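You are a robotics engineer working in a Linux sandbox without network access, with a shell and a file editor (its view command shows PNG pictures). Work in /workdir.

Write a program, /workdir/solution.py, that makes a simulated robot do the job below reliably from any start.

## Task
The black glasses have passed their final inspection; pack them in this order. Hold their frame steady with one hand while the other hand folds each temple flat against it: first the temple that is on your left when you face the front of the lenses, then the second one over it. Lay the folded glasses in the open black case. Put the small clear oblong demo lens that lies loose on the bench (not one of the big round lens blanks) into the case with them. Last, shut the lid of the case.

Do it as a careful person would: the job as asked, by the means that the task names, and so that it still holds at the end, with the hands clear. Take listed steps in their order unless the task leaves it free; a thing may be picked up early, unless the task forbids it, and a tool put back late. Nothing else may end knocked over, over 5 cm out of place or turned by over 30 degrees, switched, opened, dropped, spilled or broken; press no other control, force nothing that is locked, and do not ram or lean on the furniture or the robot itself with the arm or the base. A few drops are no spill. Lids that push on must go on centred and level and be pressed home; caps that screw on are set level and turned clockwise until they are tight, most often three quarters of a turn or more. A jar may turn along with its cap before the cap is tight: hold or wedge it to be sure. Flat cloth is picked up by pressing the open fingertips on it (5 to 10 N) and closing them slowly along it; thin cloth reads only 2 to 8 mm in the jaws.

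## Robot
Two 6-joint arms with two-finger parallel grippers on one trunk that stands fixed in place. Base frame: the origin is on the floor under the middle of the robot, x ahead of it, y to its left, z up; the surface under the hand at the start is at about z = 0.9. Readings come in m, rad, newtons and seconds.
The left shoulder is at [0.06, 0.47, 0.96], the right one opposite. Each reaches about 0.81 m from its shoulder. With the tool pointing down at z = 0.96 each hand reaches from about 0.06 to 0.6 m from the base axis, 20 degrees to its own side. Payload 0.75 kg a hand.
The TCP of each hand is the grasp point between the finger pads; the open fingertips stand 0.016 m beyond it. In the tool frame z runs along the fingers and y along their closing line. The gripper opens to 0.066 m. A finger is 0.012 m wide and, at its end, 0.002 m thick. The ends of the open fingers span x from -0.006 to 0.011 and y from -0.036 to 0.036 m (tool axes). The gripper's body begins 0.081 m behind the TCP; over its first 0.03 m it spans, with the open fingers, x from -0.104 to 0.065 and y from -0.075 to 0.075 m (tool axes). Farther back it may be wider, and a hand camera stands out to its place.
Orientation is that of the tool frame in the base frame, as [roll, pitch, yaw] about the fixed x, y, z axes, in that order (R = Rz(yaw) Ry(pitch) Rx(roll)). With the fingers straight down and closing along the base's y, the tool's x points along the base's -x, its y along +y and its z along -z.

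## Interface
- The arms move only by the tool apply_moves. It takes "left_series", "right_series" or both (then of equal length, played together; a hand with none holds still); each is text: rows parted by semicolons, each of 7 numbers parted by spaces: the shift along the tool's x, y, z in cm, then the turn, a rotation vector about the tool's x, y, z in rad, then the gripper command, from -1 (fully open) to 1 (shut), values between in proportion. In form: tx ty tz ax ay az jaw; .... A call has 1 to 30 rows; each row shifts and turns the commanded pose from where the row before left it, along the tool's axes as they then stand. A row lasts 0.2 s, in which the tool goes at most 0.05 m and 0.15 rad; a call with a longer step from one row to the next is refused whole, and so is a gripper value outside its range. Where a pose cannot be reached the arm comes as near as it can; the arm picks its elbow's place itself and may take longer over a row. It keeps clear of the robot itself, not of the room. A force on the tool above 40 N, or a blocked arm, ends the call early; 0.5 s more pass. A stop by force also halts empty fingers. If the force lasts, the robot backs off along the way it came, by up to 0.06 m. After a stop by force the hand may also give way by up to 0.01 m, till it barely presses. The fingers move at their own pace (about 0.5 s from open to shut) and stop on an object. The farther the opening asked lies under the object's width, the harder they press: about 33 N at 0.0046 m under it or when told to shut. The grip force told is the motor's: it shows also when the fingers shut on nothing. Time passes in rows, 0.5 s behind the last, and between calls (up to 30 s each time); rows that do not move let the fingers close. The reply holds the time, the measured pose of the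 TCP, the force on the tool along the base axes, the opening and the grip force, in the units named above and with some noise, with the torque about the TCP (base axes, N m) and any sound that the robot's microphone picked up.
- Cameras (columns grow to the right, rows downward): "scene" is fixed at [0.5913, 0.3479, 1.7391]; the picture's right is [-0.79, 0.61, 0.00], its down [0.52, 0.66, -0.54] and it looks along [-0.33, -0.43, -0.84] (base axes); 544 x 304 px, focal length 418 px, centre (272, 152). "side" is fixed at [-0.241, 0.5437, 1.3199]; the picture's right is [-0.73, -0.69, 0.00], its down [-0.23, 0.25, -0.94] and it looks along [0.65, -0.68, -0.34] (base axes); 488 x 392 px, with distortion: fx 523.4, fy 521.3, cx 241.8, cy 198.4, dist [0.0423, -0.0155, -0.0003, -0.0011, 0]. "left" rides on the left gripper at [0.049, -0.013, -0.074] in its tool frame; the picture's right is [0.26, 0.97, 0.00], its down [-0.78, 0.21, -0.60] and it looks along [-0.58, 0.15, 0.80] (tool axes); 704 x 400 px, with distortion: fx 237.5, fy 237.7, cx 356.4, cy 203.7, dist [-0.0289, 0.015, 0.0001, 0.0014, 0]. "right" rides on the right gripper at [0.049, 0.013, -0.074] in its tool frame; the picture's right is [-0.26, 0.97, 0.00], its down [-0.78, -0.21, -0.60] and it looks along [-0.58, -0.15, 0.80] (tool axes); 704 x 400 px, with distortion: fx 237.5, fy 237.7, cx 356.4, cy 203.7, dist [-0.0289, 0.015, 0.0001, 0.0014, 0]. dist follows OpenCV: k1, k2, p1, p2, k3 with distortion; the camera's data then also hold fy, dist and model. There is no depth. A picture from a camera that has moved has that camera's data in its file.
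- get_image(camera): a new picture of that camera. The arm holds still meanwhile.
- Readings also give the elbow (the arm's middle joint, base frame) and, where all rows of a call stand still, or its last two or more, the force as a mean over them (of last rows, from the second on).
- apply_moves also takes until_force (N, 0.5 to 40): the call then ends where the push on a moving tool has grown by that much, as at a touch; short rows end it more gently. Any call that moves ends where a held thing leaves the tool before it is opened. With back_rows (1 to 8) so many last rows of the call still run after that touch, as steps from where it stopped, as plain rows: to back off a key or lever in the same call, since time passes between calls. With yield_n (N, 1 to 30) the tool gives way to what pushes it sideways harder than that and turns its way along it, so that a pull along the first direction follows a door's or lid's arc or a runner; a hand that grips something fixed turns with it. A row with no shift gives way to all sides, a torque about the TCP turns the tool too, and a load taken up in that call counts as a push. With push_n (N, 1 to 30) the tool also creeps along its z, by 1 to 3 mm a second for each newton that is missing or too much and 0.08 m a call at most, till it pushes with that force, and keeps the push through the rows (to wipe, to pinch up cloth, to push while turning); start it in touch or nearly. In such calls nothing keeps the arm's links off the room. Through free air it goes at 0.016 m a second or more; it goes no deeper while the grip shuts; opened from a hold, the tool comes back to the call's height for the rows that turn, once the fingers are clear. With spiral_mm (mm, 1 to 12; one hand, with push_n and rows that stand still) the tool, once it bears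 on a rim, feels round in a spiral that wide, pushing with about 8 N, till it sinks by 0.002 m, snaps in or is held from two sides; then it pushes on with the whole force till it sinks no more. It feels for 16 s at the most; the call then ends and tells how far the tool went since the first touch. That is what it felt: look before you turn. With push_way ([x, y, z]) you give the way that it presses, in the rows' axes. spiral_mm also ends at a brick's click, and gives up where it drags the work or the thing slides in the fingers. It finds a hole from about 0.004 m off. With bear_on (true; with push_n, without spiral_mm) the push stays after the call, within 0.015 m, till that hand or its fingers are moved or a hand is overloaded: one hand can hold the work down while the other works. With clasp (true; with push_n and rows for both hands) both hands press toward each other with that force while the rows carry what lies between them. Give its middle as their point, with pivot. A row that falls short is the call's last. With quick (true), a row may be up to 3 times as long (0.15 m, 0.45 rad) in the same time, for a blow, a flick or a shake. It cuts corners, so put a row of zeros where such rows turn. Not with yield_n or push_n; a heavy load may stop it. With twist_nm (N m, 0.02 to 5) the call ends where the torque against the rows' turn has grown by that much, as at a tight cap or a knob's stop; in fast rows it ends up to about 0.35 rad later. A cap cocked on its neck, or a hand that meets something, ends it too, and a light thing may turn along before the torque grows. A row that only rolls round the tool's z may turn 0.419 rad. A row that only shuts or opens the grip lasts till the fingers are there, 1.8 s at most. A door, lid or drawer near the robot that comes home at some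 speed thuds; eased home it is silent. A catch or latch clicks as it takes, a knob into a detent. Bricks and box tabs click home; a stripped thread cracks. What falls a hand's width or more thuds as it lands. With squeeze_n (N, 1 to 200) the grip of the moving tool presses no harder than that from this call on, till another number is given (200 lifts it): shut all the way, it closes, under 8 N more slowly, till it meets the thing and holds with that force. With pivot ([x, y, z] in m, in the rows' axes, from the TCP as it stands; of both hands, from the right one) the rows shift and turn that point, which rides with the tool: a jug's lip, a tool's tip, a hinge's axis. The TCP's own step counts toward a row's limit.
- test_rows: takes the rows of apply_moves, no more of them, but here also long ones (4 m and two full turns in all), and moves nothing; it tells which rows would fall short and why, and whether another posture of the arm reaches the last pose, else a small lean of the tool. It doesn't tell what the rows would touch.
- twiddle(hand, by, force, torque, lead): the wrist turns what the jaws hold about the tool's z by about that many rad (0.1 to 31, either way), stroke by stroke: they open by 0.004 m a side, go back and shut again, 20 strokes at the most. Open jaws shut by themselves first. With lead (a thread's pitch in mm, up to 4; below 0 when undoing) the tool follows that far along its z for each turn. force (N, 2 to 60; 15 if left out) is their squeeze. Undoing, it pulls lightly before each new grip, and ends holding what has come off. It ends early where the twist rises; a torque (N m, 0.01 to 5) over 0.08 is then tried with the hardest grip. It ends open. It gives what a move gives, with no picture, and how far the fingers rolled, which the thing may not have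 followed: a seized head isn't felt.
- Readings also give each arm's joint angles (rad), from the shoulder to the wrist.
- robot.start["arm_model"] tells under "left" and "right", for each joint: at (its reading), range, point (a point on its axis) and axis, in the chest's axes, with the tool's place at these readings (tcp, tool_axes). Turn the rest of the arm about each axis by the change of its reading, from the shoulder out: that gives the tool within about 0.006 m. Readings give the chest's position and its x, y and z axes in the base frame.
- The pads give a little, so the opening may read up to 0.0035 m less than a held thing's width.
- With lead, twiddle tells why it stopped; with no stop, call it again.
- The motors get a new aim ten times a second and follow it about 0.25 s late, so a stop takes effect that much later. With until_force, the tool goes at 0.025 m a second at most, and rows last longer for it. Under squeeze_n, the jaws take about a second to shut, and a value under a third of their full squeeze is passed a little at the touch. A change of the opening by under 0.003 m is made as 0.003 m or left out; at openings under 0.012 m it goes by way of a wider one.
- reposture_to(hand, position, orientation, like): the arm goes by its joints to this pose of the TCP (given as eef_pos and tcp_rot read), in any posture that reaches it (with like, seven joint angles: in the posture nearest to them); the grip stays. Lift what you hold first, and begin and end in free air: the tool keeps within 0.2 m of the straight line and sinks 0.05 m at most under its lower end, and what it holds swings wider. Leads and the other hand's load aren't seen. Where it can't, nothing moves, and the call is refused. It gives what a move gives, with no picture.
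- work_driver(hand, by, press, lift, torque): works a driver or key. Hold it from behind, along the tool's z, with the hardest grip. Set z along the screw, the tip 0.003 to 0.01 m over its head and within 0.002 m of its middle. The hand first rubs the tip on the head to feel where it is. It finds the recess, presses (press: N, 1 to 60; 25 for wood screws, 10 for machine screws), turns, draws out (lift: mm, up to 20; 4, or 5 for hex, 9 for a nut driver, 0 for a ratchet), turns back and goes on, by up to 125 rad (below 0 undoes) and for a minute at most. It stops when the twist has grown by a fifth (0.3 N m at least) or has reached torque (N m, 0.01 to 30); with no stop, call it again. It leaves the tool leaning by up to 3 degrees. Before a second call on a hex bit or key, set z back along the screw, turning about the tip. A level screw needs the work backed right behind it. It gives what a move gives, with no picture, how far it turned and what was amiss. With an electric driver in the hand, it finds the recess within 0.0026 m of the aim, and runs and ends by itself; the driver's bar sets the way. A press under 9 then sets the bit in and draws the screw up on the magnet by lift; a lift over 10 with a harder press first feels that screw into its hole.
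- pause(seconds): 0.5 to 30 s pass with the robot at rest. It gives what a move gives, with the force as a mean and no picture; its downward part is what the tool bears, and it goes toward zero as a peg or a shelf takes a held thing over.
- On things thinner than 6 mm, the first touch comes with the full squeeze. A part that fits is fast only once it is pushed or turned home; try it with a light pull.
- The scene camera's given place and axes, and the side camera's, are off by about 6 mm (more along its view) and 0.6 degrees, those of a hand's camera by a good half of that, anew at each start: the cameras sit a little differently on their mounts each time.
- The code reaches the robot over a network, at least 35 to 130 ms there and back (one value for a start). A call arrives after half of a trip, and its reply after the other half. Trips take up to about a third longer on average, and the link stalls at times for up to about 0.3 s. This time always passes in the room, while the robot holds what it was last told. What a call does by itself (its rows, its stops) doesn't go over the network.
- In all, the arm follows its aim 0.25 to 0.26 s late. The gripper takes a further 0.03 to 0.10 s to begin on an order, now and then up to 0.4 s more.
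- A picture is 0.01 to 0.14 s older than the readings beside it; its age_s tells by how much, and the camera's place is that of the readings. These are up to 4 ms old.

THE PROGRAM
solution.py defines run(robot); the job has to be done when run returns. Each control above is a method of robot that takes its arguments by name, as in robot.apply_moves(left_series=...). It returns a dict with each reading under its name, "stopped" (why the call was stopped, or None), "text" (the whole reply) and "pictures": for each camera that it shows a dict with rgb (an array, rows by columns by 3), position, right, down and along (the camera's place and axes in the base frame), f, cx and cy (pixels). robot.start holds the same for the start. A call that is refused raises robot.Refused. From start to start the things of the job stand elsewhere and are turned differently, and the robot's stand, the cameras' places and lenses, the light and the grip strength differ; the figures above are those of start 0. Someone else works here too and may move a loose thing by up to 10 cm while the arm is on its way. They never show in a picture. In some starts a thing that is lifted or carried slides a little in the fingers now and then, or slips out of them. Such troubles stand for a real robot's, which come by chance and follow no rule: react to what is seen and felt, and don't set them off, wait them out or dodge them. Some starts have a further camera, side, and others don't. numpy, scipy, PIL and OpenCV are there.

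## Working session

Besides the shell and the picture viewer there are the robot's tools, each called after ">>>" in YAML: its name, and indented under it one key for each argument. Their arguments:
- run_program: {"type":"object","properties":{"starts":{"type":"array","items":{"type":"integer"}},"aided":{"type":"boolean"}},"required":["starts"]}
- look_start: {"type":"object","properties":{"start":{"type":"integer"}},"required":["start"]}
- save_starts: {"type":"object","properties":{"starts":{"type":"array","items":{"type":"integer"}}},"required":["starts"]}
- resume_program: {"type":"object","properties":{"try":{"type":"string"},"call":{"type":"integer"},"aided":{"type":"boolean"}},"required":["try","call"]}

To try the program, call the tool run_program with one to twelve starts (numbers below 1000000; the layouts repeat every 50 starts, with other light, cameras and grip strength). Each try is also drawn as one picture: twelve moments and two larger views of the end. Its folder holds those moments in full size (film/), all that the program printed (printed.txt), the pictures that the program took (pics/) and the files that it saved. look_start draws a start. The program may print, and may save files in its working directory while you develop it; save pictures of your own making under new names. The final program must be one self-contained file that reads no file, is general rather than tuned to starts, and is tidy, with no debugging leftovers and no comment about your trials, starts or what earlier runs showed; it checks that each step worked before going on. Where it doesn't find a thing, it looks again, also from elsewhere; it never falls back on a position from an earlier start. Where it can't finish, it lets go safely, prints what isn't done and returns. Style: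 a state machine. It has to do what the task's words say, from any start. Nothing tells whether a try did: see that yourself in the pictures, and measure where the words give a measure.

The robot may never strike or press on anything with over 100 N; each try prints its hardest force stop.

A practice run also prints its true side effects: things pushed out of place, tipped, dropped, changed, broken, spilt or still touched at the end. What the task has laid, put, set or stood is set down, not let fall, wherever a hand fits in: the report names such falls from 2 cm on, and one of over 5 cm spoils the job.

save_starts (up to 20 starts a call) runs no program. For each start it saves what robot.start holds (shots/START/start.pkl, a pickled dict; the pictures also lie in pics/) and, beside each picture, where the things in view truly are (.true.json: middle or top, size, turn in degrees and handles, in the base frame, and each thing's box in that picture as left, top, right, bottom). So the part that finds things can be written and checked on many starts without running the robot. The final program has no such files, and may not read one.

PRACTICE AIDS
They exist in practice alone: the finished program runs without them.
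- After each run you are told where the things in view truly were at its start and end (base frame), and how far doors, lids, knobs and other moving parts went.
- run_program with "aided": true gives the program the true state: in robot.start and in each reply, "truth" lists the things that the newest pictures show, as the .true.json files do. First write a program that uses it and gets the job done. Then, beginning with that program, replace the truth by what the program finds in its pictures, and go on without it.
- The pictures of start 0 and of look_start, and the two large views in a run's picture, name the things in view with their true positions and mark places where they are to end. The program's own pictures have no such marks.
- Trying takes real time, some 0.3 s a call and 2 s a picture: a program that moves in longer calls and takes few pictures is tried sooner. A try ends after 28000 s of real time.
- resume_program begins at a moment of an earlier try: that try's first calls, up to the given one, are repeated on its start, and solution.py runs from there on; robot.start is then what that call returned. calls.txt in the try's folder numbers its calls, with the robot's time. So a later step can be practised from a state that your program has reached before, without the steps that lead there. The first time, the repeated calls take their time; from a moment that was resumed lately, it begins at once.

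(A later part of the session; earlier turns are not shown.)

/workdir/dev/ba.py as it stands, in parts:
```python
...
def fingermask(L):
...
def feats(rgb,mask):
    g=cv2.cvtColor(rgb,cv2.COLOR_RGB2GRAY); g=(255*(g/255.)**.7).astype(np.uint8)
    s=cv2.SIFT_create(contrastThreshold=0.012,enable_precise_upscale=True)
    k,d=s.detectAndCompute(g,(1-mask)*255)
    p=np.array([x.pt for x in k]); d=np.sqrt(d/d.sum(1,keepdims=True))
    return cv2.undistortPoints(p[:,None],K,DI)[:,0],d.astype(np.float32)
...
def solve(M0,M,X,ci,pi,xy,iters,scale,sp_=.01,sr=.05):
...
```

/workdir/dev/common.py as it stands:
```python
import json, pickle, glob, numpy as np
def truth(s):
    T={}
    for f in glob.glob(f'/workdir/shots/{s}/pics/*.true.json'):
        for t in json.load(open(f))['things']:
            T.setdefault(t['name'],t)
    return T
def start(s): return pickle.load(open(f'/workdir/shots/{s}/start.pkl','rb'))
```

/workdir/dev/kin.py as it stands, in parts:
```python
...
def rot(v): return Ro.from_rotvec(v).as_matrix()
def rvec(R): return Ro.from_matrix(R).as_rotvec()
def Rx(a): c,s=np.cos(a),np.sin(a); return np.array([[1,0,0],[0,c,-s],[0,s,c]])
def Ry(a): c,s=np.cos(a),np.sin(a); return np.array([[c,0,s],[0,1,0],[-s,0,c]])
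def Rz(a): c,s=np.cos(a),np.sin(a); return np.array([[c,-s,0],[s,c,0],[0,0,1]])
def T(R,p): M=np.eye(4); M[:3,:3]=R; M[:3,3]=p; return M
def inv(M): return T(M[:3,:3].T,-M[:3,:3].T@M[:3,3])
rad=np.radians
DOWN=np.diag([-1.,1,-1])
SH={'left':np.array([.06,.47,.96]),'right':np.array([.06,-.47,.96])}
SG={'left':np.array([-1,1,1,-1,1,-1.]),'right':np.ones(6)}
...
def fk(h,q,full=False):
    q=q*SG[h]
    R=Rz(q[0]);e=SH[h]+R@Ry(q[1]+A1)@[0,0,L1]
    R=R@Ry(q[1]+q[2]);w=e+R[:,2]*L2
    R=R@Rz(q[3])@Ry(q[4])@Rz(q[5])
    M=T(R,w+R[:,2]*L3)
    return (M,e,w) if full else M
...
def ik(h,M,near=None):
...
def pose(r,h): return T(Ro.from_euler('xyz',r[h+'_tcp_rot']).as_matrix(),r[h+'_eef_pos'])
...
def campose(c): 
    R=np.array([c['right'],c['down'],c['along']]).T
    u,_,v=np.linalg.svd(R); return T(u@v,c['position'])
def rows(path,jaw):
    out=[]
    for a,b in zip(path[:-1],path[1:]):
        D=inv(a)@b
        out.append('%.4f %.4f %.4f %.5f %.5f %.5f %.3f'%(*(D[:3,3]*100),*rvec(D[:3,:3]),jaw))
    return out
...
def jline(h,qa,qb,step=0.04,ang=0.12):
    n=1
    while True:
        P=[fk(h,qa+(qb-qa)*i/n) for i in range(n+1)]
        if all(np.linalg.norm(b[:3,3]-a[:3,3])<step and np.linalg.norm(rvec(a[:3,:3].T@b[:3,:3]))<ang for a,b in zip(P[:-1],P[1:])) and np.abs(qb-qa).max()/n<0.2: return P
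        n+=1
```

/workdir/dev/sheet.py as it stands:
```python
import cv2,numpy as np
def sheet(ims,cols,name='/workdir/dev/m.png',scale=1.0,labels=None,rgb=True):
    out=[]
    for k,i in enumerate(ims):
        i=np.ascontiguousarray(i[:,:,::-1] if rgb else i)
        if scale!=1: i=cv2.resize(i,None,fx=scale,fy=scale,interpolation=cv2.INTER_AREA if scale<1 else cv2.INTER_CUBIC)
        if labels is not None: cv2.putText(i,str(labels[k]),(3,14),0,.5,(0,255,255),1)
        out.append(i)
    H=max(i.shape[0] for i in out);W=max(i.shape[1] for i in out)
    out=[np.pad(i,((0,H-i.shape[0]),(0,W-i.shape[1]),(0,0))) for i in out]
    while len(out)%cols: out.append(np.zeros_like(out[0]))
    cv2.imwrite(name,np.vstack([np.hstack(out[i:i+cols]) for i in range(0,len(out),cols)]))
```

```bash
cd /workdir/dev; cat > errfit.py <<'EOF'
from kin import *
from scipy.optimize import least_squares
def grav(h,q):
    M,e,w=fk(h,q,True); s=SH[h]; u=Rz(q[0]*SG[h][0])[:,0]; ax1=Rz(q[0]*SG[h][0])[:,1]
    fa=(w-e)/.3; ax4=(Rz(q[0]*SG[h][0])@Ry(q[1]+q[2])@Rz(q[3]*SG[h][3]))[:,1]
    ms=[(.8,(s+e)/2*.3+.7*e),(.75,e*.35+w*.65),(.85,w+M[:3,2]*.07-M[:3,0]*.01)]
    def tq(p,ax,k): return sum(np.cross(c-p,[0,0,-9.81*m])@ax for m,c in ms[k:])
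    return np.array([0,tq(s,ax1,0),tq(e,ax1,1),tq(w,fa*SG[h][3],2),tq(w,ax4,2),0])
for s in (0,3,8):
    L=pickle.load(open(f'../runs/004_start{s}/log.pkl','rb'));B=pickle.load(open(f'../runs/004_start{s}/ba.pkl','rb'))
    idx=[i for i in range(len(L)) if B['cnt'][i]>=22]
    Q={i:ik(L[i]['h'],pose(L[i]['r'],L[i]['h']),L[i]['qc']) for i in idx}
    HC={i:inv(pose(L[i]['r'],L[i]['h']))@B['M0'][i] for i in idx}
    G={i:grav(L[i]['h'],Q[i]) for i in idx}
    def res(x,mode):
        out=[]
        for i in idx:
            h=L[i]['h'];k=7+(0 if h=='left' else 12)
            dq=x[k:k+6].copy()
            if mode>=1: dq+=np.r_[0,x[31:35],0]*G[i]
            if mode>=2: dq+=x[35:41]*np.tanh((L[i]['qc']-Q[i])/.002)*.01+np.r_[0,0,0,x[41],x[42],0]*np.tanh(G[i]/.05)*.01
            P=fk(h,Q[i]+dq)@HC[i]@T(rot(x[k+9:k+12]),x[k+6:k+9])
            Mb=B['M'][i].copy(); Mb[:3,3]=rot(x[3:6])@(Mb[:3,3]-[.35,0,1])*(1+x[6])+[.35,0,1]+x[:3]; Mb[:3,:3]=rot(x[3:6])@Mb[:3,:3]
            out.append(np.r_[(P[:3,3]-Mb[:3,3])*1e3,np.degrees(rvec(P[:3,:3]@Mb[:3,:3].T))*4])
        pr=np.r_[x[:7]*3,np.concatenate([np.r_[x[k:k+6]/.05,x[k+6:k+9]/.003,x[k+9:k+12]/.006] for k in (7,19)]),x[31:35]/.05,x[35:]]
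        return np.r_[np.ravel(out),pr]
    r0=res(np.zeros(43),0)[:6*len(idx)].reshape(-1,6);print(s,'raw rms',np.sqrt((r0**2).mean(0))/[1,1,1,4,4,4])
    for mode in (0,1,2):
        o=least_squares(res,np.zeros(43),args=(mode,),loss='soft_l1',f_scale=1.5,max_nfev=12);x=o.x;r=o.fun[:6*len(idx)].reshape(-1,6)
        print(' mode',mode,'mad',1.48*np.median(np.abs(r),0)/[1,1,1,4,4,4],'gauge',x[:7])
        if mode!=1:
          for k in (7,19): print('    dq',np.degrees(x[k:k+6]).round(2),'mount',(x[k+6:k+9]*1e3).round(1),np.degrees(x[k+9:k+12]).round(2))
        if mode: print('    g',np.degrees(x[31:35]).round(2),np.degrees(x[35:]*.01).round(2))
EOF
time python3 errfit.py
```

```text
0 raw rms [5.7709 5.2954 4.2026 1.6762 1.4535 1.4078]
 mode 0 mad [0.6084 0.4615 0.9617 0.1334 0.1528 0.1213] gauge [ 0.0001  0.0059  0.0039  0.0067 -0.0336  0.022  -0.0037]
    dq [ 0.59  0.23 -0.45 -2.87  1.62  2.52] mount [-2.3 -0.8 -5.4] [ 0.2   0.82 -0.62]
    dq [ 2.1   0.57 -0.46 -3.36 -1.46  0.8 ] mount [-3.2 -0.2 -0.4] [-0.65 -0.16  0.2 ]
 mode 1 mad [0.5812 0.7223 0.9489 0.1378 0.1388 0.1163] gauge [ 0.0005  0.0052  0.0015  0.0046 -0.0268  0.0204 -0.004 ]
    g [-0.05 -0.08 -0.11  0.03] [0. 0. 0. 0. 0. 0. 0. 0.]
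 mode 2 mad [0.5809 0.7219 0.9481 0.138  0.1392 0.116 ] gauge [ 0.0005  0.0052  0.0015  0.0046 -0.0268  0.0204 -0.004 ]
    dq [ 0.37  0.88 -0.08 -2.38  1.26  1.88] mount [-2.6 -0.6 -5.6] [ 0.2   1.09 -0.92]
    dq [ 1.89  1.06 -0.11 -3.01 -1.47  0.55] mount [-3.2 -0.3 -0.4] [-0.6  -0.32  0.25]
    g [-0.05 -0.08 -0.11  0.03] [ 0.  0. -0.  0.  0. -0.  0. -0.]
3 raw rms [3.4954 4.8558 3.0142 0.8487 1.1212 3.1604]
 mode 0 mad [0.7857 0.5783 0.7577 0.1961 0.2166 0.2521] gauge [ 0.0048  0.0088 -0.0002  0.0035 -0.0336  0.0212  0.0046]
    dq [-0.24 -0.28 -0.01 -1.2  -0.01 -1.2 ] mount [ 4.2 -5.7 -1.8] [0.03 0.08 0.03]
    dq [ 0.99  0.22 -0.39 -0.9  -2.76 -4.17] mount [-0.4  0.9  2.9] [ 0.15 -0.1  -0.13]
 mode 1 mad [0.6894 0.695  0.8342 0.2081 0.2258 0.2514] gauge [ 0.0042  0.0087 -0.0013  0.0038 -0.0317  0.021   0.0047]
    g [ 0.   -0.    0.75  0.07] [0. 0. 0. 0. 0. 0. 0. 0.]
 mode 2 mad [0.6839 0.6702 0.7686 0.2081 0.2298 0.255 ] gauge [ 0.0041  0.0087 -0.0014  0.0039 -0.0315  0.0208  0.0046]
    dq [-0.19 -0.26  0.15 -1.13 -0.01 -1.16] mount [ 4.2 -5.9 -1.4] [-0.03  0.05  0.03]
    dq [ 1.06  0.19 -0.16 -0.94 -2.8  -4.24] mount [-0.3  0.6  3.3] [ 0.1  -0.16  0.06]
    g [-0.   -0.01  0.77  0.07] [-0.01  0.   -0.01 -0.   -0.   -0.01 -0.   -0.  ]
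8 raw rms [3.5432 3.4506 1.9381 0.591  1.1248 1.9829]
 mode 0 mad [0.604  0.7093 0.8545 0.1613 0.1534 0.1276] gauge [-0.0005  0.0082  0.0003  0.0108  0.0132  0.004  -0.0154]
    dq [-0.7   0.06  0.11  0.64  1.93  1.44] mount [-1.1  2.  -0. ] [-0.25 -0.01 -0.11]
    dq [ 0.64  0.09 -0.36 -0.76 -0.1   2.39] mount [3.7 1.5 9.4] [-0.36  0.03  0.22]
 mode 1 mad [0.5862 0.8843 0.6717 0.1535 0.1466 0.1339] gauge [-0.0004  0.008   0.0007  0.0109  0.0122  0.0039 -0.0152]
    g [ 0.02  0.37 -0.31 -0.38] [0. 0. 0. 0. 0. 0. 0. 0.]
 mode 2 mad [0.6266 0.6826 0.9017 0.2011 0.1904 0.1555] gauge [ 0.0015  0.0076 -0.0006  0.0101  0.011   0.0047 -0.0111]
    dq [-0.85  0.16  0.13  0.62  1.57  0.81] mount [-1.6  2.3 -0.6] [-0.23  0.35 -0.5 ]
    dq [ 0.38  0.05 -0.26 -0.75 -0.29  1.22] mount [4.3 1.5 9.2] [-0.33 -0.5   0.85]
    g [ 0.    0.   -0.3   0.02] [-0.  0.  0. -0. -0.  0. -0. -0.]
real	0m12.069s
user	0m19.274s
sys	0m0.076s
```

```bash
cd /workdir/dev; cat > cal.py <<'EOF'
import sys,cv2
from kin import *
from ba import fingermask,feats,K,DI,tri
SIG=np.r_[rad([1,.6,.6,2.5,2.5,2.5]),[.004]*3,rad([.4]*3)]
def cam(v,x):
    p=x[:12] if v['h']=='left' else x[12:]
    return fk(v['h'],v['q']+p[:6])@v['HC']@T(rot(p[9:]),p[6:9])
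def tcp(h,q,x):
    p=x[:12] if h=='left' else x[12:]
    return fk(h,q+p[:6])
def views(path):
    L=pickle.load(open(path,'rb')); FM=fingermask(L); V=[]
    for l in L:
        h=l['h'];P=pose(l['r'],h);q=ik(h,P,l['qc'])
        p,d=feats(l['pic']['rgb'],FM[h,l['jaw']]);p=np.c_[p,np.ones(len(p))]
        V.append(dict(h=h,q=q,HC=inv(P)@campose(l['pic']),ray=p/np.linalg.norm(p,axis=1)[:,None],desc=d,rgb=l['pic']['rgb'],mask=FM[h,l['jaw']],jaw=l['jaw'],w=l['r'][h+'_gripper_width'],truth={t['name']:t for t in l['r']['truth']}))
    return V
def matches(V):
    I=[];J=[];A=[];B=[]
    for i in range(len(V)):
        for j in range(i):
            S=V[i]['desc']@V[j]['desc'].T;o=np.argsort(-S,1)[:,:2];d=np.sqrt(np.maximum(0,2-2*np.take_along_axis(S,o,1)))
            k=np.nonzero((d[:,0]<.8*d[:,1])&(S.argmax(0)[o[:,0]]==np.arange(len(S))))[0]
            I+=[i]*len(k);J+=[j]*len(k);A.append(V[i]['ray'][k]);B.append(V[j]['ray'][o[k,0]])
    return np.array(I),np.array(J),np.vstack(A),np.vstack(B)
def epi(V,x,m):
    I,J,A,B=m;M=np.array([cam(v,x) for v in V])
    a=np.einsum('nij,nj->ni',M[I,:3,:3],A);b=np.einsum('nij,nj->ni',M[J,:3,:3],B);t=M[J,:3,3]-M[I,:3,3]
    na=np.cross(t,a);nb=np.cross(t,b)
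    return (na*b).sum(1)/np.sqrt((na**2).sum(1)+(nb**2).sum(1))*237.5
def calibrate(V,m=None):
    m=m or matches(V);x=np.zeros(24);sig=np.r_[SIG,SIG]
    k=np.abs(epi(V,x,m))<35;m=tuple(a[k] for a in m)
    for sc in [12,8,5,3,2,1.2,.8,.6,.5,.5,.5]:
        r=epi(V,x,m);Jm=np.array([(epi(V,x+np.eye(24)[i]*1e-5,m)-r)/1e-5 for i in range(24)]).T
        w=1/(1+(r/sc)**2)**2/(1.5*sc)**2
        H=(Jm.T*w)@Jm+np.diag(sig**-2)
        x=x-np.linalg.solve(H,(Jm.T*w)@r+x/sig**2)
    r=epi(V,x,m)
    return x,np.linalg.inv(H),(np.abs(r)<1).sum(),np.median(np.abs(r[np.abs(r)<2]))
if __name__=='__main__':
    rng=np.random.default_rng(0)
    for s in (0,3,8):
        V=views(f'../runs/004_start{s}/log.pkl');x,C,n,e=calibrate(V)
        print(s,n,e)
        for p in (x[:12],x[12:]): print('  ',np.degrees(p[:6]).round(2),(p[6:9]*1e3).round(1),np.degrees(p[9:]).round(2))
        for v in V: v['M']=cam(v,x)
        pickle.dump((V,x),open(f'V{s}.pkl','wb'))
        qs={'left':ik('left',T(DOWN,[.4,.15,.92])),'right':ik('right',T(DOWN,[.38,-.15,.92]))}
        for t in range(5):
            sub=[V[i] for h in SH for i in rng.choice([i for i in range(len(V)) if V[i]['h']==h],8,replace=False)]
            y,C,n,e=calibrate(sub)
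            print('   sub',n,[((tcp(h,qs[h],y)-tcp(h,qs[h],x))[:3,3]*1e3).round(1) for h in SH],[np.degrees(np.linalg.norm(rvec(tcp(h,qs[h],y)[:3,:3].T@tcp(h,qs[h],x)[:3,:3]))).round(2) for h in SH],((y-x)[[6,7,8,18,19,20]]*1e3).round(1))
EOF
time python3 cal.py
```

```text
0 6229 0.29235327347891765
   [ 0.78 -0.11 -0.18 -3.08  1.37  3.24] [-1.4 -0.9 -4.9] [0.13 0.33 0.14]
   [ 1.82  0.1  -0.3  -3.15 -1.42  0.75] [-2.9  0.9 -1.2] [-0.48 -0.11 -0.02]
   sub 347 [array([ 0.1, -1.1,  0.5]), array([ 1.8, -3.3, -0.3])] [np.float64(0.78), np.float64(0.45)] [-0.7 -0.2  4.8  0.  -0.4  2.7]
   sub 464 [array([-0.6,  0.4,  0.6]), array([ 1.1, -2.5, -1.5])] [np.float64(0.49), np.float64(0.43)] [ 0.9 -0.6  3.4  1.4 -2.   0.9]
   sub 496 [array([0.5, 0.2, 2.9]), array([ 1.2, -1.5,  0.8])] [np.float64(0.37), np.float64(0.18)] [ 0.4 -0.2  1.2 -0.9  1.4 -0.5]
   sub 285 [array([ 1.4,  1.4, -1.2]), array([ 2.1, -2.2, -1.2])] [np.float64(0.2), np.float64(0.47)] [ 1.  -1.8  2.1 -1.1  0.5  1.4]
   sub 431 [array([-0.2,  0.8,  0.2]), array([-1.2, -1.1,  1.4])] [np.float64(0.08), np.float64(0.44)] [ 0.4  1.6  0.3  0.  -0.3  1.1]
3 5352 0.5019723695589001
   [-0.08 -0.2  -0.26 -1.16  0.07 -1.36] [ 3.8 -4.9 -3.2] [0.04 0.11 0.11]
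   [ 0.78  0.08 -0.34 -0.72 -2.77 -4.09] [0.  1.3 1. ] [ 0.17 -0.1  -0.19]
   sub 332 [array([-0.7,  0.9, -3.9]), array([-0.5, -1.9, -3. ])] [np.float64(0.37), np.float64(1.13)] [-1.4  0.5 -0.9 -0.7 -2.7  2.1]
   sub 385 [array([-0.8, -0.3, -2.7]), array([-0.2, -2.5, -4.2])] [np.float64(0.38), np.float64(0.9)] [-0.2 -0.7  2.   0.3  1.2 -0.1]
   sub 441 [array([ 1. , -1.2,  2.7]), array([ 0.8, -1. ,  3.4])] [np.float64(0.48), np.float64(0.42)] [-0.5  1.2  0.2 -0.1  0.1 -1. ]
   sub 454 [array([-0.3,  1.5, -6. ]), array([-0.3, -0.8, -4.9])] [np.float64(0.48), np.float64(0.4)] [-0.5 -0.7  0.9 -0.1 -2.3  2.3]
   sub 344 [array([ 0.2, -0.2,  1.1]), array([ 3.6, -4.7,  0.7])] [np.float64(0.21), np.float64(0.99)] [-0.3 -0.8  2.2 -0.1 -1.2  0.7]
8 6916 0.32272493309825867
   [-0.6  -0.19  0.51  0.62  1.84  1.59] [-0.8  0.7  1.3] [-0.28 -0.04 -0.11]
   [ 0.79  0.3  -0.46 -0.72 -0.11  2.69] [3.2 0.9 9.7] [-0.42  0.16  0.19]
   sub 626 [array([ 0.2,  0.1, -0. ]), array([ 0.4, -0.7, -0.1])] [np.float64(0.14), np.float64(0.05)] [-0.1  1.1 -1.1  0.3  0.5 -2. ]
   sub 589 [array([ 0.7,  0.3, -0.7]), array([-0.1, -0.4, -0.1])] [np.float64(0.18), np.float64(0.05)] [-0.1  1.2 -0.6 -0.3  0.8 -0.7]
   sub 737 [array([-0.4, -1. ,  0.6]), array([-0.5, -0.3,  0.7])] [np.float64(0.12), np.float64(0.09)] [-0.2  0.5 -0.2  0.2  0.8 -0.3]
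   sub 319 [array([ 0.2, -2.2, -2.5]), array([-0.4, -2.9, -2.2])] [np.float64(0.1), np.float64(0.47)] [-0.1  1.3  0.1 -1.6  2.1 -3.4]
   sub 601 [array([ 1.6, -0.5,  0.8]), array([ 2.3, -2. ,  0.9])] [np.float64(0.67), np.float64(0.25)] [-0.9 -0.8  1.  -1.4  0.6 -1.7]
real	0m25.960s
user	0m42.410s
sys	0m2.314s
```

```bash
cd /workdir/dev; python3 -c "
from sheet import *;from cal import *
V,x=pickle.load(open('V0.pkl','rb'))
ims=[]
for h in SH:
  for j in (-1,0,1):
    I=np.array([v['rgb'] for v in V if v['h']==h and v['jaw']==j]).astype(float)
    print(h,j,len(I),[v['w'] for v in V if v['h']==h and v['jaw']==j][:3])
    m=np.sort(I,0)[int(len(I)*.7)]
    ims.append((255*(m/255)**.5).astype(np.uint8))
sheet([ims[i] for i in (0,3,1,4,2,5)],2)
"
```

```text
left -1 15 [0.0659, 0.0659, 0.0659]
left 0 11 [0.033, 0.033, 0.033]
left 1 4 [0.0, 0.0, 0.0]
right -1 15 [0.0659, 0.0659, 0.0659]
right 0 7 [0.033, 0.033, 0.033]
right 1 6 [0.0, 0.0, 0.0]
```

View /workdir/dev/m.png

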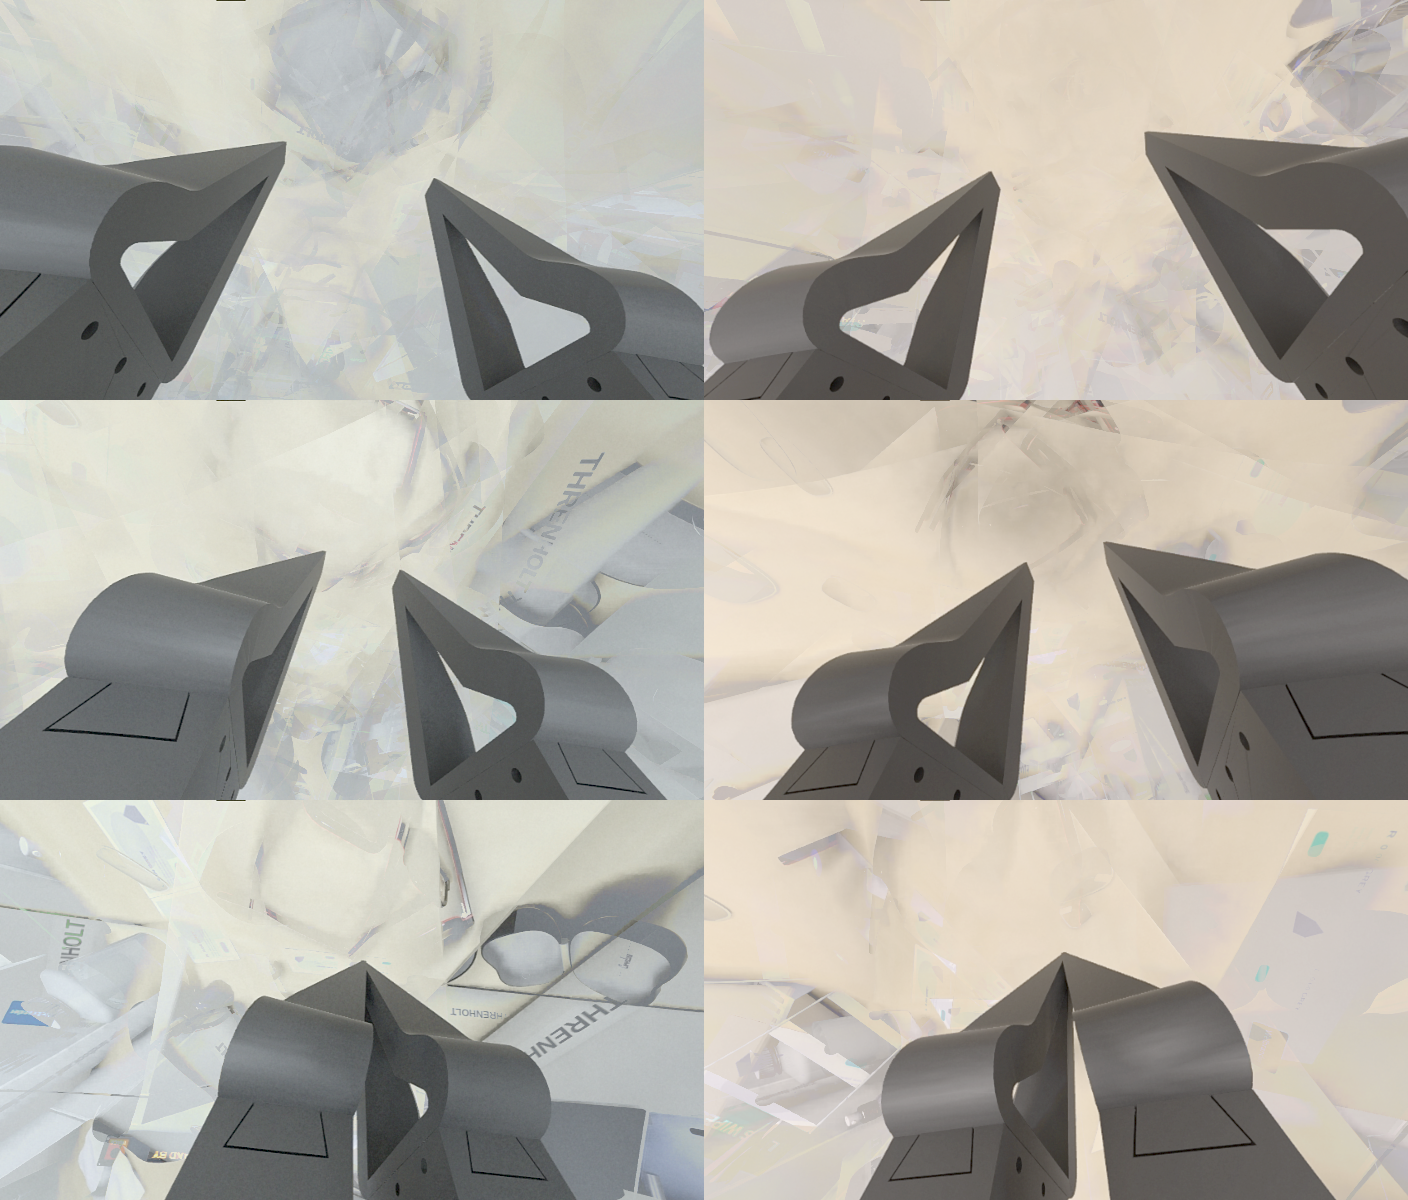

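```bash
cd /workdir/dev; cat > vol.py <<'EOF'
from cal import *
from sheet import sheet
def proj(M,P):
    c=(P-M[:3,3])@M[:3,:3];z=np.maximum(c[...,2],1e-3);x=c[...,0]/z;y=c[...,1]/z;r=np.minimum(x*x+y*y,4);k=1+DI[0]*r+DI[1]*r*r
    return np.stack([(x*k+2*DI[2]*x*y+DI[3]*(r+2*x*x))*K[0,0]+K[0,2],(y*k+DI[2]*(r+2*y*y)+2*DI[3]*x*y)*K[1,1]+K[1,2]],-1)
def samp(img,uv,border=np.nan):
    s=uv.shape[:-1];u=uv.reshape(-1,2).astype(np.float32);n=len(u);pad=(-n)%4096;u=np.pad(u,((0,pad),(0,0))).reshape(-1,4096,2)
    o=cv2.remap(img,u,None,cv2.INTER_LINEAR,borderMode=cv2.BORDER_CONSTANT,borderValue=(border,)*4)
    return o.reshape((-1,)+img.shape[2:])[:n].reshape(s+img.shape[2:])
def objT(t): return T(Rz(rad(t['yaw'])),t['centre'])
if __name__=='__main__':
  out=[]
  for s in (0,8):
    V,x=pickle.load(open(f'V{s}.pkl','rb'))
    from common import truth
    G=objT(truth(s)['glasses'])
    xs=np.arange(-.085,.085,.0007);ys=np.arange(-.02,.16,.0007);zs=np.arange(-.025,.028,.0007)
    P=np.stack(np.meshgrid(xs,ys,zs,indexing='ij'),-1).astype(np.float32)@G[:3,:3].T.astype(np.float32)+G[:3,3].astype(np.float32)
    S=np.zeros(P.shape[:3],np.float32);N=S.copy()
    for v in V[:22]+V[28:40]:
        g=v['rgb'][...,1].astype(np.float32);d=1-np.clip((g-70)/50,0,1);d[v['mask']>0]=np.nan
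        a=samp(d,proj(v['M'].astype(np.float32),P));ok=np.isfinite(a);S+=np.where(ok,a,0);N+=ok
    D=S/(N+1);np.save(f'gl{s}.npy',D)
    f=lambda a:cv2.cvtColor((np.clip((a-.3)/.65,0,1)*255).astype(np.uint8),cv2.COLOR_GRAY2RGB)
    top=f(D.max(2).T);front=f(D[:,:55].max(1).T[::-1]);side=f(D[:60].max(0).T[::-1]);side2=f(D[-60:].max(0).T[::-1])
    out.append(np.vstack([np.pad(i,((0,2),(0,260-i.shape[1]),(0,0))) for i in (top,front,side,side2)]))
  sheet(out,2,scale=2.2)
EOF
time python3 vol.py
```

```text
real	0m12.259s
user	0m9.938s
sys	0m3.093s
```

View /workdir/dev/m.png

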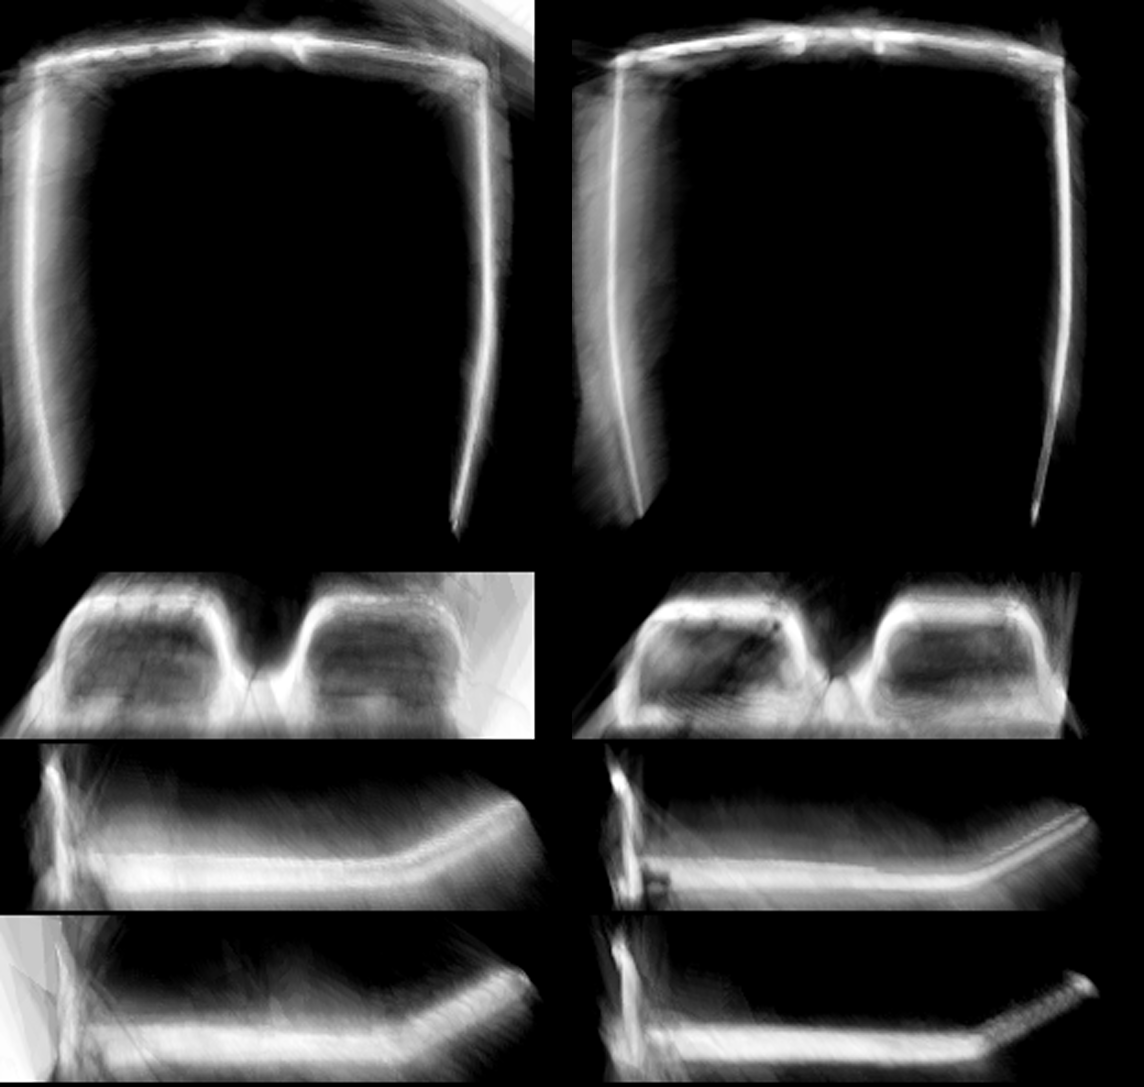

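```bash
cd /workdir/dev; cat > fitg.py <<'EOF'
from vol import *
from common import truth
from scipy.interpolate import CubicSpline
def spline(P,n,closed=False):
    if closed: P=np.vstack([P,P[:1]])
    t=np.linspace(0,1,len(P)); cs=CubicSpline(t,P,bc_type='periodic' if closed else 'natural'); u=np.linspace(0,1,n,endpoint=not closed)
    d=cs(u,1); return cs(u),d/np.linalg.norm(d,axis=1)[:,None]
rim0=np.array([[12,-8],[13,2],[17,13],[25,17],[40,17.5],[54,15],[62,6],[65,-6],[62,-14],[50,-16.5],[35,-16.5],[20,-15]])*1.
tem0=np.array([[70,6,-13],[71,30,-13],[72,55,-13.5],[72,80,-14],[71,103,-15],[68.5,116,-9],[66,130,-1],[63,143,6]])*1.
p0=np.r_[rim0.ravel(),tem0.ravel(),[-7,1.7,0,-11,-7]]
def shape(p):
    r=p[:24].reshape(-1,2);t=p[24:48].reshape(-1,3);y0,a,b,bz,by=p[48:]
    R=np.c_[r[:,0],y0+a*1e-3*r[:,0]**2+b*.1*r[:,1],r[:,1]]
    P1,T1=spline(R,48,True);P2,T2=spline(t,40);P2=P2[2:-1];T2=T2[2:-1]
    P3=np.array([[1.5,by,bz],[4.5,by,bz]]);T3=np.array([[1.,0,0]]*2)
    P=np.vstack([P1,P2,P3]);Tn=np.vstack([T1,T2,T3]);m=np.array([-1,1,1])
    return np.vstack([P,P*m])*1e-3,np.vstack([Tn,Tn*m])
def measure(v,M,P,Tn,R):
    uv=proj(M,P);t=proj(M,P+Tn*1e-3)-uv;z=((P-M[:3,3])@M[:3,2]);ln=np.linalg.norm(t,axis=1);n=np.c_[-t[:,1],t[:,0]]/ln[:,None]
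    o=np.arange(-40,40.1,.25);pr=samp(v['g'],uv[:,None]+o[None,:,None]*n[:,None])
    off=np.full(len(P),np.nan);wid=off.copy();sc=237.5/z*1e-3
    for i in range(len(P)):
        if ln[i]<.45*sc[i]: continue
        a=pr[i];k=np.nonzero(np.abs(o)<=R)[0]
        w=np.abs(o)<=9*sc[i]+4
        if not np.isfinite(a[w]).all(): continue
        hi=np.percentile(a[w],85);lo=a[k].min()
        if lo>.55*hi or hi<100: continue
        th=(hi*.5+lo*.5);d=a<th;c=k[d[k]];c=c[np.abs(o[c]).argmin()]
        l=c;r=c
        while l>0 and d[l]: l-=1
        while r<len(o)-1 and d[r]: r+=1
        ww=(o[r]-o[l])/sc[i]
        if ww>10 or not np.isfinite(a[[l,r]]).all(): continue
        off[i]=(o[l]+o[r])/2;wid[i]=ww
    # drop samples that overlap another part of the model
    D=np.linalg.norm(uv[:,None]-uv[None],axis=2)/sc[:,None];D3=np.linalg.norm(P[:,None]-P[None],axis=2)
    off[((D<4.5)&(D3>.011)).any(1)]=np.nan
    return uv+off[:,None]*n,n,wid
def gn(f,x,prior,sc,eps):
    r=f(x);J=np.array([(f(x+e*eps)-r)/eps for e in np.eye(len(x))]).T;w=1/(1+(r/sc)**2)/sc**2
    x0,sg=prior
    return x-np.linalg.solve((J.T*w)@J+np.diag(sg**-2.),(J.T*w)@r+(x-x0)/sg**2),r
def dT(x): return T(rot(x[3:]),x[:3])
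if __name__=='__main__':
    A=[];GG={}
    for s in (0,3,8):
        V,x=pickle.load(open(f'V{s}.pkl','rb'));G=objT(truth(s)['glasses'])
        for v in V[:22]+V[28:40]:
            g=v['rgb'][...,1].astype(np.float32);g[v['mask']>0]=np.nan;v['g']=g;v['s']=s;v['Mo']=inv(G)@v['M'];v['d']=np.zeros(6);A.append(v)
        GG[s]=np.zeros(6)
    p=p0.copy()
    cm=lambda v,g=None,d=None:inv(dT(GG[v['s']] if g is None else g))@v['Mo']@dT(v['d'] if d is None else d)
    for it,R in enumerate([8,6,5,4,3,3,3,2,2,2,2,2]):
        P,Tn=shape(p)
        for v in A:
            v['q_'],v['n_'],v['w_']=measure(v,cm(v),P,Tn,R);v['k']=np.isfinite(v['q_'][:,0])
        rs=lambda v,M,P:((proj(M,P[v['k']])-v['q_'][v['k']])*v['n_'][v['k']]).sum(1)
        for s in GG: GG[s],r=gn(lambda g:np.concatenate([rs(v,cm(v,g),P) for v in A if v['s']==s]),GG[s],(0,np.r_[[.01]*3,[.03]*3]),R/3,1e-5)
        if it>2:
            for v in A:
                if v['k'].sum()>5: v['d'],_=gn(lambda d:rs(v,cm(v,None,d),P),v['d'],(0,np.r_[[.0003]*3,[.001]*3]),1,1e-5)
        Ms=[cm(v) for v in A]
        def f(p):
            P,_=shape(p);return np.concatenate([rs(v,M,P) for v,M in zip(A,Ms)])
        if it>1: p,r=gn(f,p,(p,np.ones(len(p))*.25),R/3,1e-2)
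        print(it,len(r),np.median(np.abs(r)))
    print(p[:24].reshape(-1,2).round(1).tolist(),p[24:48].reshape(-1,3).round(1).tolist(),p[48:])
    for s in GG: print(s,GG[s][:3]*1e3,np.degrees(GG[s][3:]))
    W=np.array([v['w_'] for v in A]);print(np.nanpercentile(W,15,axis=0)[:87:3].round(1),np.nanpercentile(W,85,axis=0)[:87:3].round(1))
    np.save('gp.npy',p);P,Tn=shape(p);ims=[]
    for v in sorted(A,key=lambda v:-v['k'][:48].sum()-v['k'][87:135].sum())[:6]:
        im=cv2.resize(v['rgb'],None,fx=2,fy=2,interpolation=cv2.INTER_CUBIC);uv=proj(cm(v),P)*2+.5
        for u in uv: cv2.circle(im,tuple(np.round(u).astype(int).tolist()),1,(0,255,0),-1)
        c=int(np.clip(np.median(uv[:,0]),380,1000));ims.append(im[:400,c-380:c+380])
    sheet(ims,2)
EOF
time python3 fitg.py 2>&1 | grep -v Warn
```

```text
0 3013 1.4999999999999998
1 3022 0.8749999999999807
2 8652 0.8648155597589556
3 8839 0.506503187946475
4 8805 0.40753472678323754
5 8791 0.36877190735554666
6 8779 0.35125968412276704
7 8696 0.343145585643359
8 8685 0.3351057492960436
9 8669 0.32452649590880966
10 8657 0.33707217673379436
11 8654 0.31849484294980723
[[9.3, -10.8], [11.9, 1.9], [15.8, 12.7], [25.3, 17.4], [39.6, 17.2], [55.6, 15.9], [62.6, 7.1], [65.8, -6.6], [65.0, -14.6], [49.5, -16.7], [35.3, -16.8], [18.4, -16.5]] [[69.2, 5.9, -13.1], [71.2, 30.4, -12.8], [72.2, 54.5, -13.0], [72.4, 81.1, -13.7], [70.1, 103.5, -13.5], [68.2, 115.3, -9.7], [65.5, 130.1, -1.3], [62.9, 143.1, 5.9]] [ -6.7354   1.7138   0.1042 -12.1777  -6.5092]
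0 [-2.0626 -0.2276  0.5004] [-0.3437  0.3936  0.6206]
3 [-2.5234  6.5125  1.6368] [-0.2179  0.101   0.2875]
8 [-0.5403 -2.5646 -0.9251] [-0.5423 -0.1159  0.1925]
[5.1 4.5 4.4 4.7 2.9 2.7 2.5 3.4 4.1 3.4 2.6 2.8 2.4 2.4 2.3 2.9 4.2 3.8 3.9 3.8 3.8 4.1 4.6 4.5 4.1 4.3 4.2 3.9 3.8] [8.7 8.1 6.  5.9 5.6 5.5 5.9 6.4 8.  7.8 8.  7.9 6.  5.9 7.1 7.5 8.8 9.2 9.4 9.2 8.5 7.8 7.4 7.9 7.7 6.6 6.5 6.5 6.8]
real	0m15.284s
user	0m15.947s
sys	0m0.512s
```

View /workdir/dev/m.png

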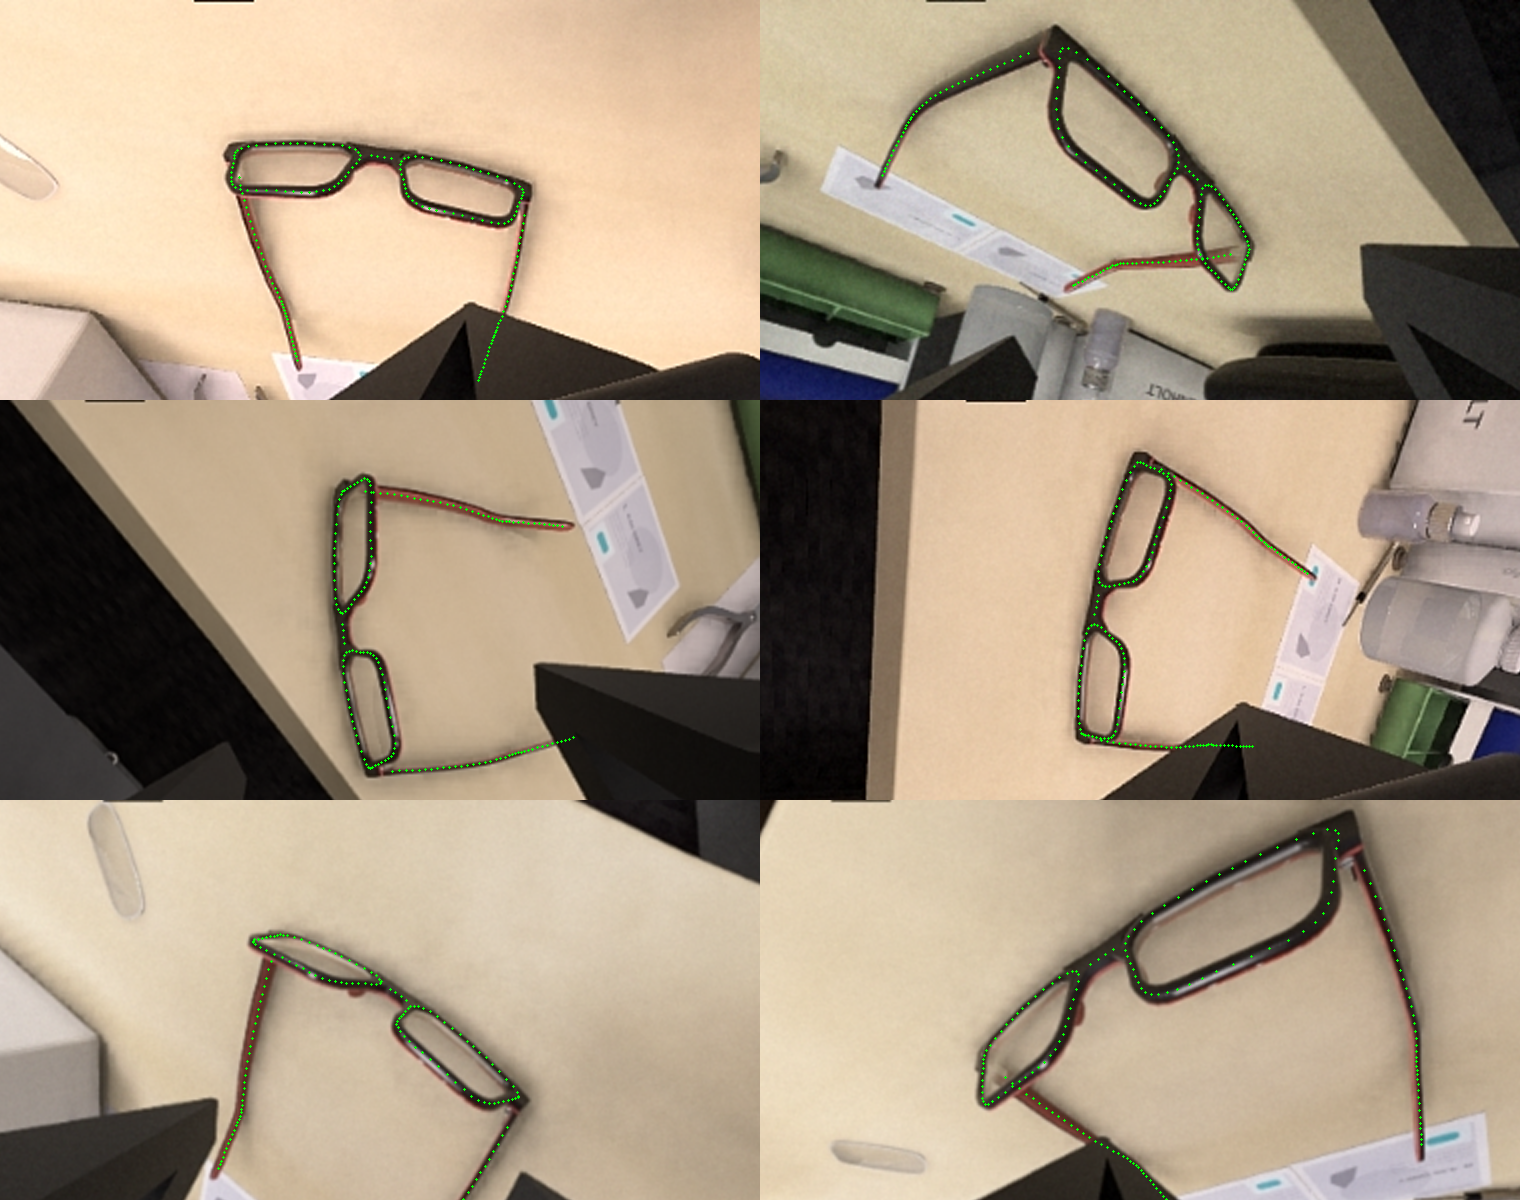

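```bash
cd /workdir/dev; cat > ortho_case.py <<'EOF'
from vol import *
from common import truth
out=[]
def ortho(Vs,F,xs,ys,med=True):
    X,Y=np.meshgrid(xs,ys);P=np.stack([X,Y,0*X],-1)@F[:3,:3].T+F[:3,3];I=[]
    for v in Vs:
        if (inv(F)@v['M'])[2,3]<.05: continue
        g=v['rgb'].astype(np.float32);g[v['mask']>0]=np.nan;I.append(samp(g,proj(v['M'],P)))
    return np.nan_to_num(np.nanmedian(I,0)).astype(np.uint8)
for s in (0,8):
    V,x=pickle.load(open(f'V{s}.pkl','rb'));t=truth(s);C=objT(t['glasses case'])
    print((inv(C)@np.r_[t['black case lid']['pivot'],1]),inv(C)@np.r_[t['black glasses case']['top'],1],inv(C)@np.r_[t['black case lid']['centre'],1],inv(C)@np.r_[t['black case lid']['handles'][0],1])
    xs=np.arange(-.1,.1,.0004);ys=np.arange(-.05,.05,.0004)
    a=ortho(V[40:],C@T(np.eye(3),[0,0,.015]),xs,ys)
    H=T(np.eye(3),[0,.038,.015]);Lid=C@H@T(Rx(-rad(138)),[0,0,0])@inv(H)@T(Rx(np.pi),[0,0,.015])
    b=ortho(V[40:],Lid,xs,ys)
    D=objT(t['demo lens']);c=ortho(V[22:28],D,np.arange(-.05,.05,.0002),np.arange(-.025,.025,.0002))
    out+=[a,b,c]
sheet(out,3)
EOF
python3 ortho_case.py 2>&1 | grep -v -i Warn
```

```text
[0.0007 0.0382 0.015  1.    ] [-0.     -0.0014 -0.012   1.    ] [0.0006 0.0757 0.031  1.    ] [0.0009 0.094  0.059  1.    ]
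[0.0008 0.0378 0.015  1.    ] [ 0.0004 -0.002  -0.012   1.    ] [0.0006 0.0755 0.031  1.    ] [0.0011 0.0939 0.059  1.    ]
```

View /workdir/dev/m.png

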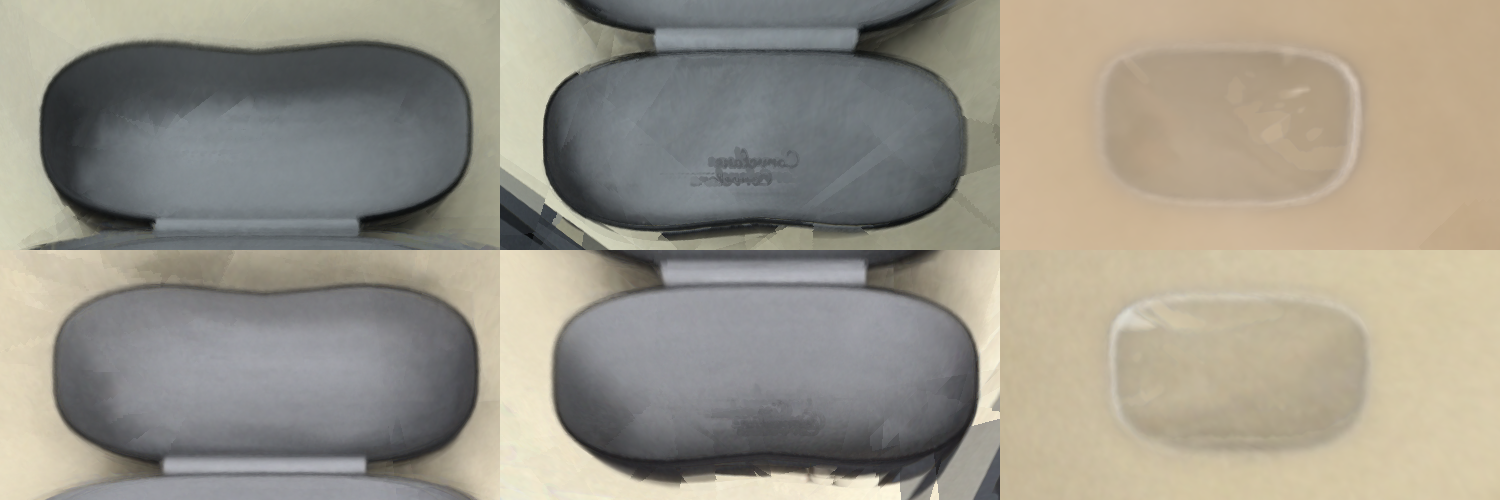

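```bash
cd /workdir/dev; cat > probe3.py <<'EOF'
def run(robot):
    r=robot.start; log=[]
    cmd={h:pose(r,h) for h in SH}; qc={h:ik(h,cmd[h]) for h in SH}
    def go(h,M,jaw):
        q=ik(h,M,qc[h]); P=jline(h,qc[h],q); P[0]=cmd[h]
        R=rows(P,jaw)+['0 0 0 0 0 0 %f'%jaw]*2
        for i in range(0,len(R),30): r=robot.apply_moves(**{h+'_series':';'.join(R[i:i+30])})
        cmd[h]=M;qc[h]=q
        if r['stopped']: print('STOP',r['stopped'])
        e=pose(r,h)[:3,3]-M[:3,3]
        if np.linalg.norm(e)>.012: print('short',e,r['text'][-300:])
        return r
    HC={h:inv(pose(r,h))@campose(r['pictures'][h]) for h in SH}
    go('right',T(DOWN,[.3,-.3,1.1]),1)
    # right camera looks level at the left gripper
    Rr=Rx(rad(45))@Rz(rad(90))@DOWN
    go('right',T(Rr,[.33,-.08,1.0]),-1)
    for yaw,jaw in [(0,-1),(-45,-1),(-90,-1),(-90,1),(-135,1),(-180,1),(45,1),(0,1),(60,-1)]:
        r=go('left',T(Rz(rad(yaw))@DOWN,[.33,.10,1.02]),jaw); im=robot.get_image(camera='right')
        log.append(dict(r={k:v for k,v in r.items() if k!='text'},pic=im['pictures']['right'],jaw=jaw))
    pickle.dump(log,open('log.pkl','wb'))
    # how near may the hands come
    for ly,lt in [(0,30),(0,15),(0,0),(-90,30),(-180,30)]:
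      go('right',T(Rr,[.33,-.12,1.0]),1)
      L=T(Rx(-rad(lt))@Rz(rad(ly))@DOWN,[.33,.02,1.03]); go('left',L,1)
      for rt,ry in [(45,90),(45,0),(45,-90),(35,90),(35,0),(55,90),(55,0)]:
        A=T(Rx(rad(rt))@Rz(rad(ry))@DOWN,[.33,-.10,1.005])
        P=[cmd['right'],A]+[T(A[:3,:3],A[:3,3]+[0,.01*i,0]) for i in range(1,13)]
        t=robot.test_rows(right_series=';'.join(rows(P,1)))
        print(ly,lt,rt,ry,t['text'][:260])
EOF
cat kin.py probe3.py > ../solution.py
```

```text
(no output)
```

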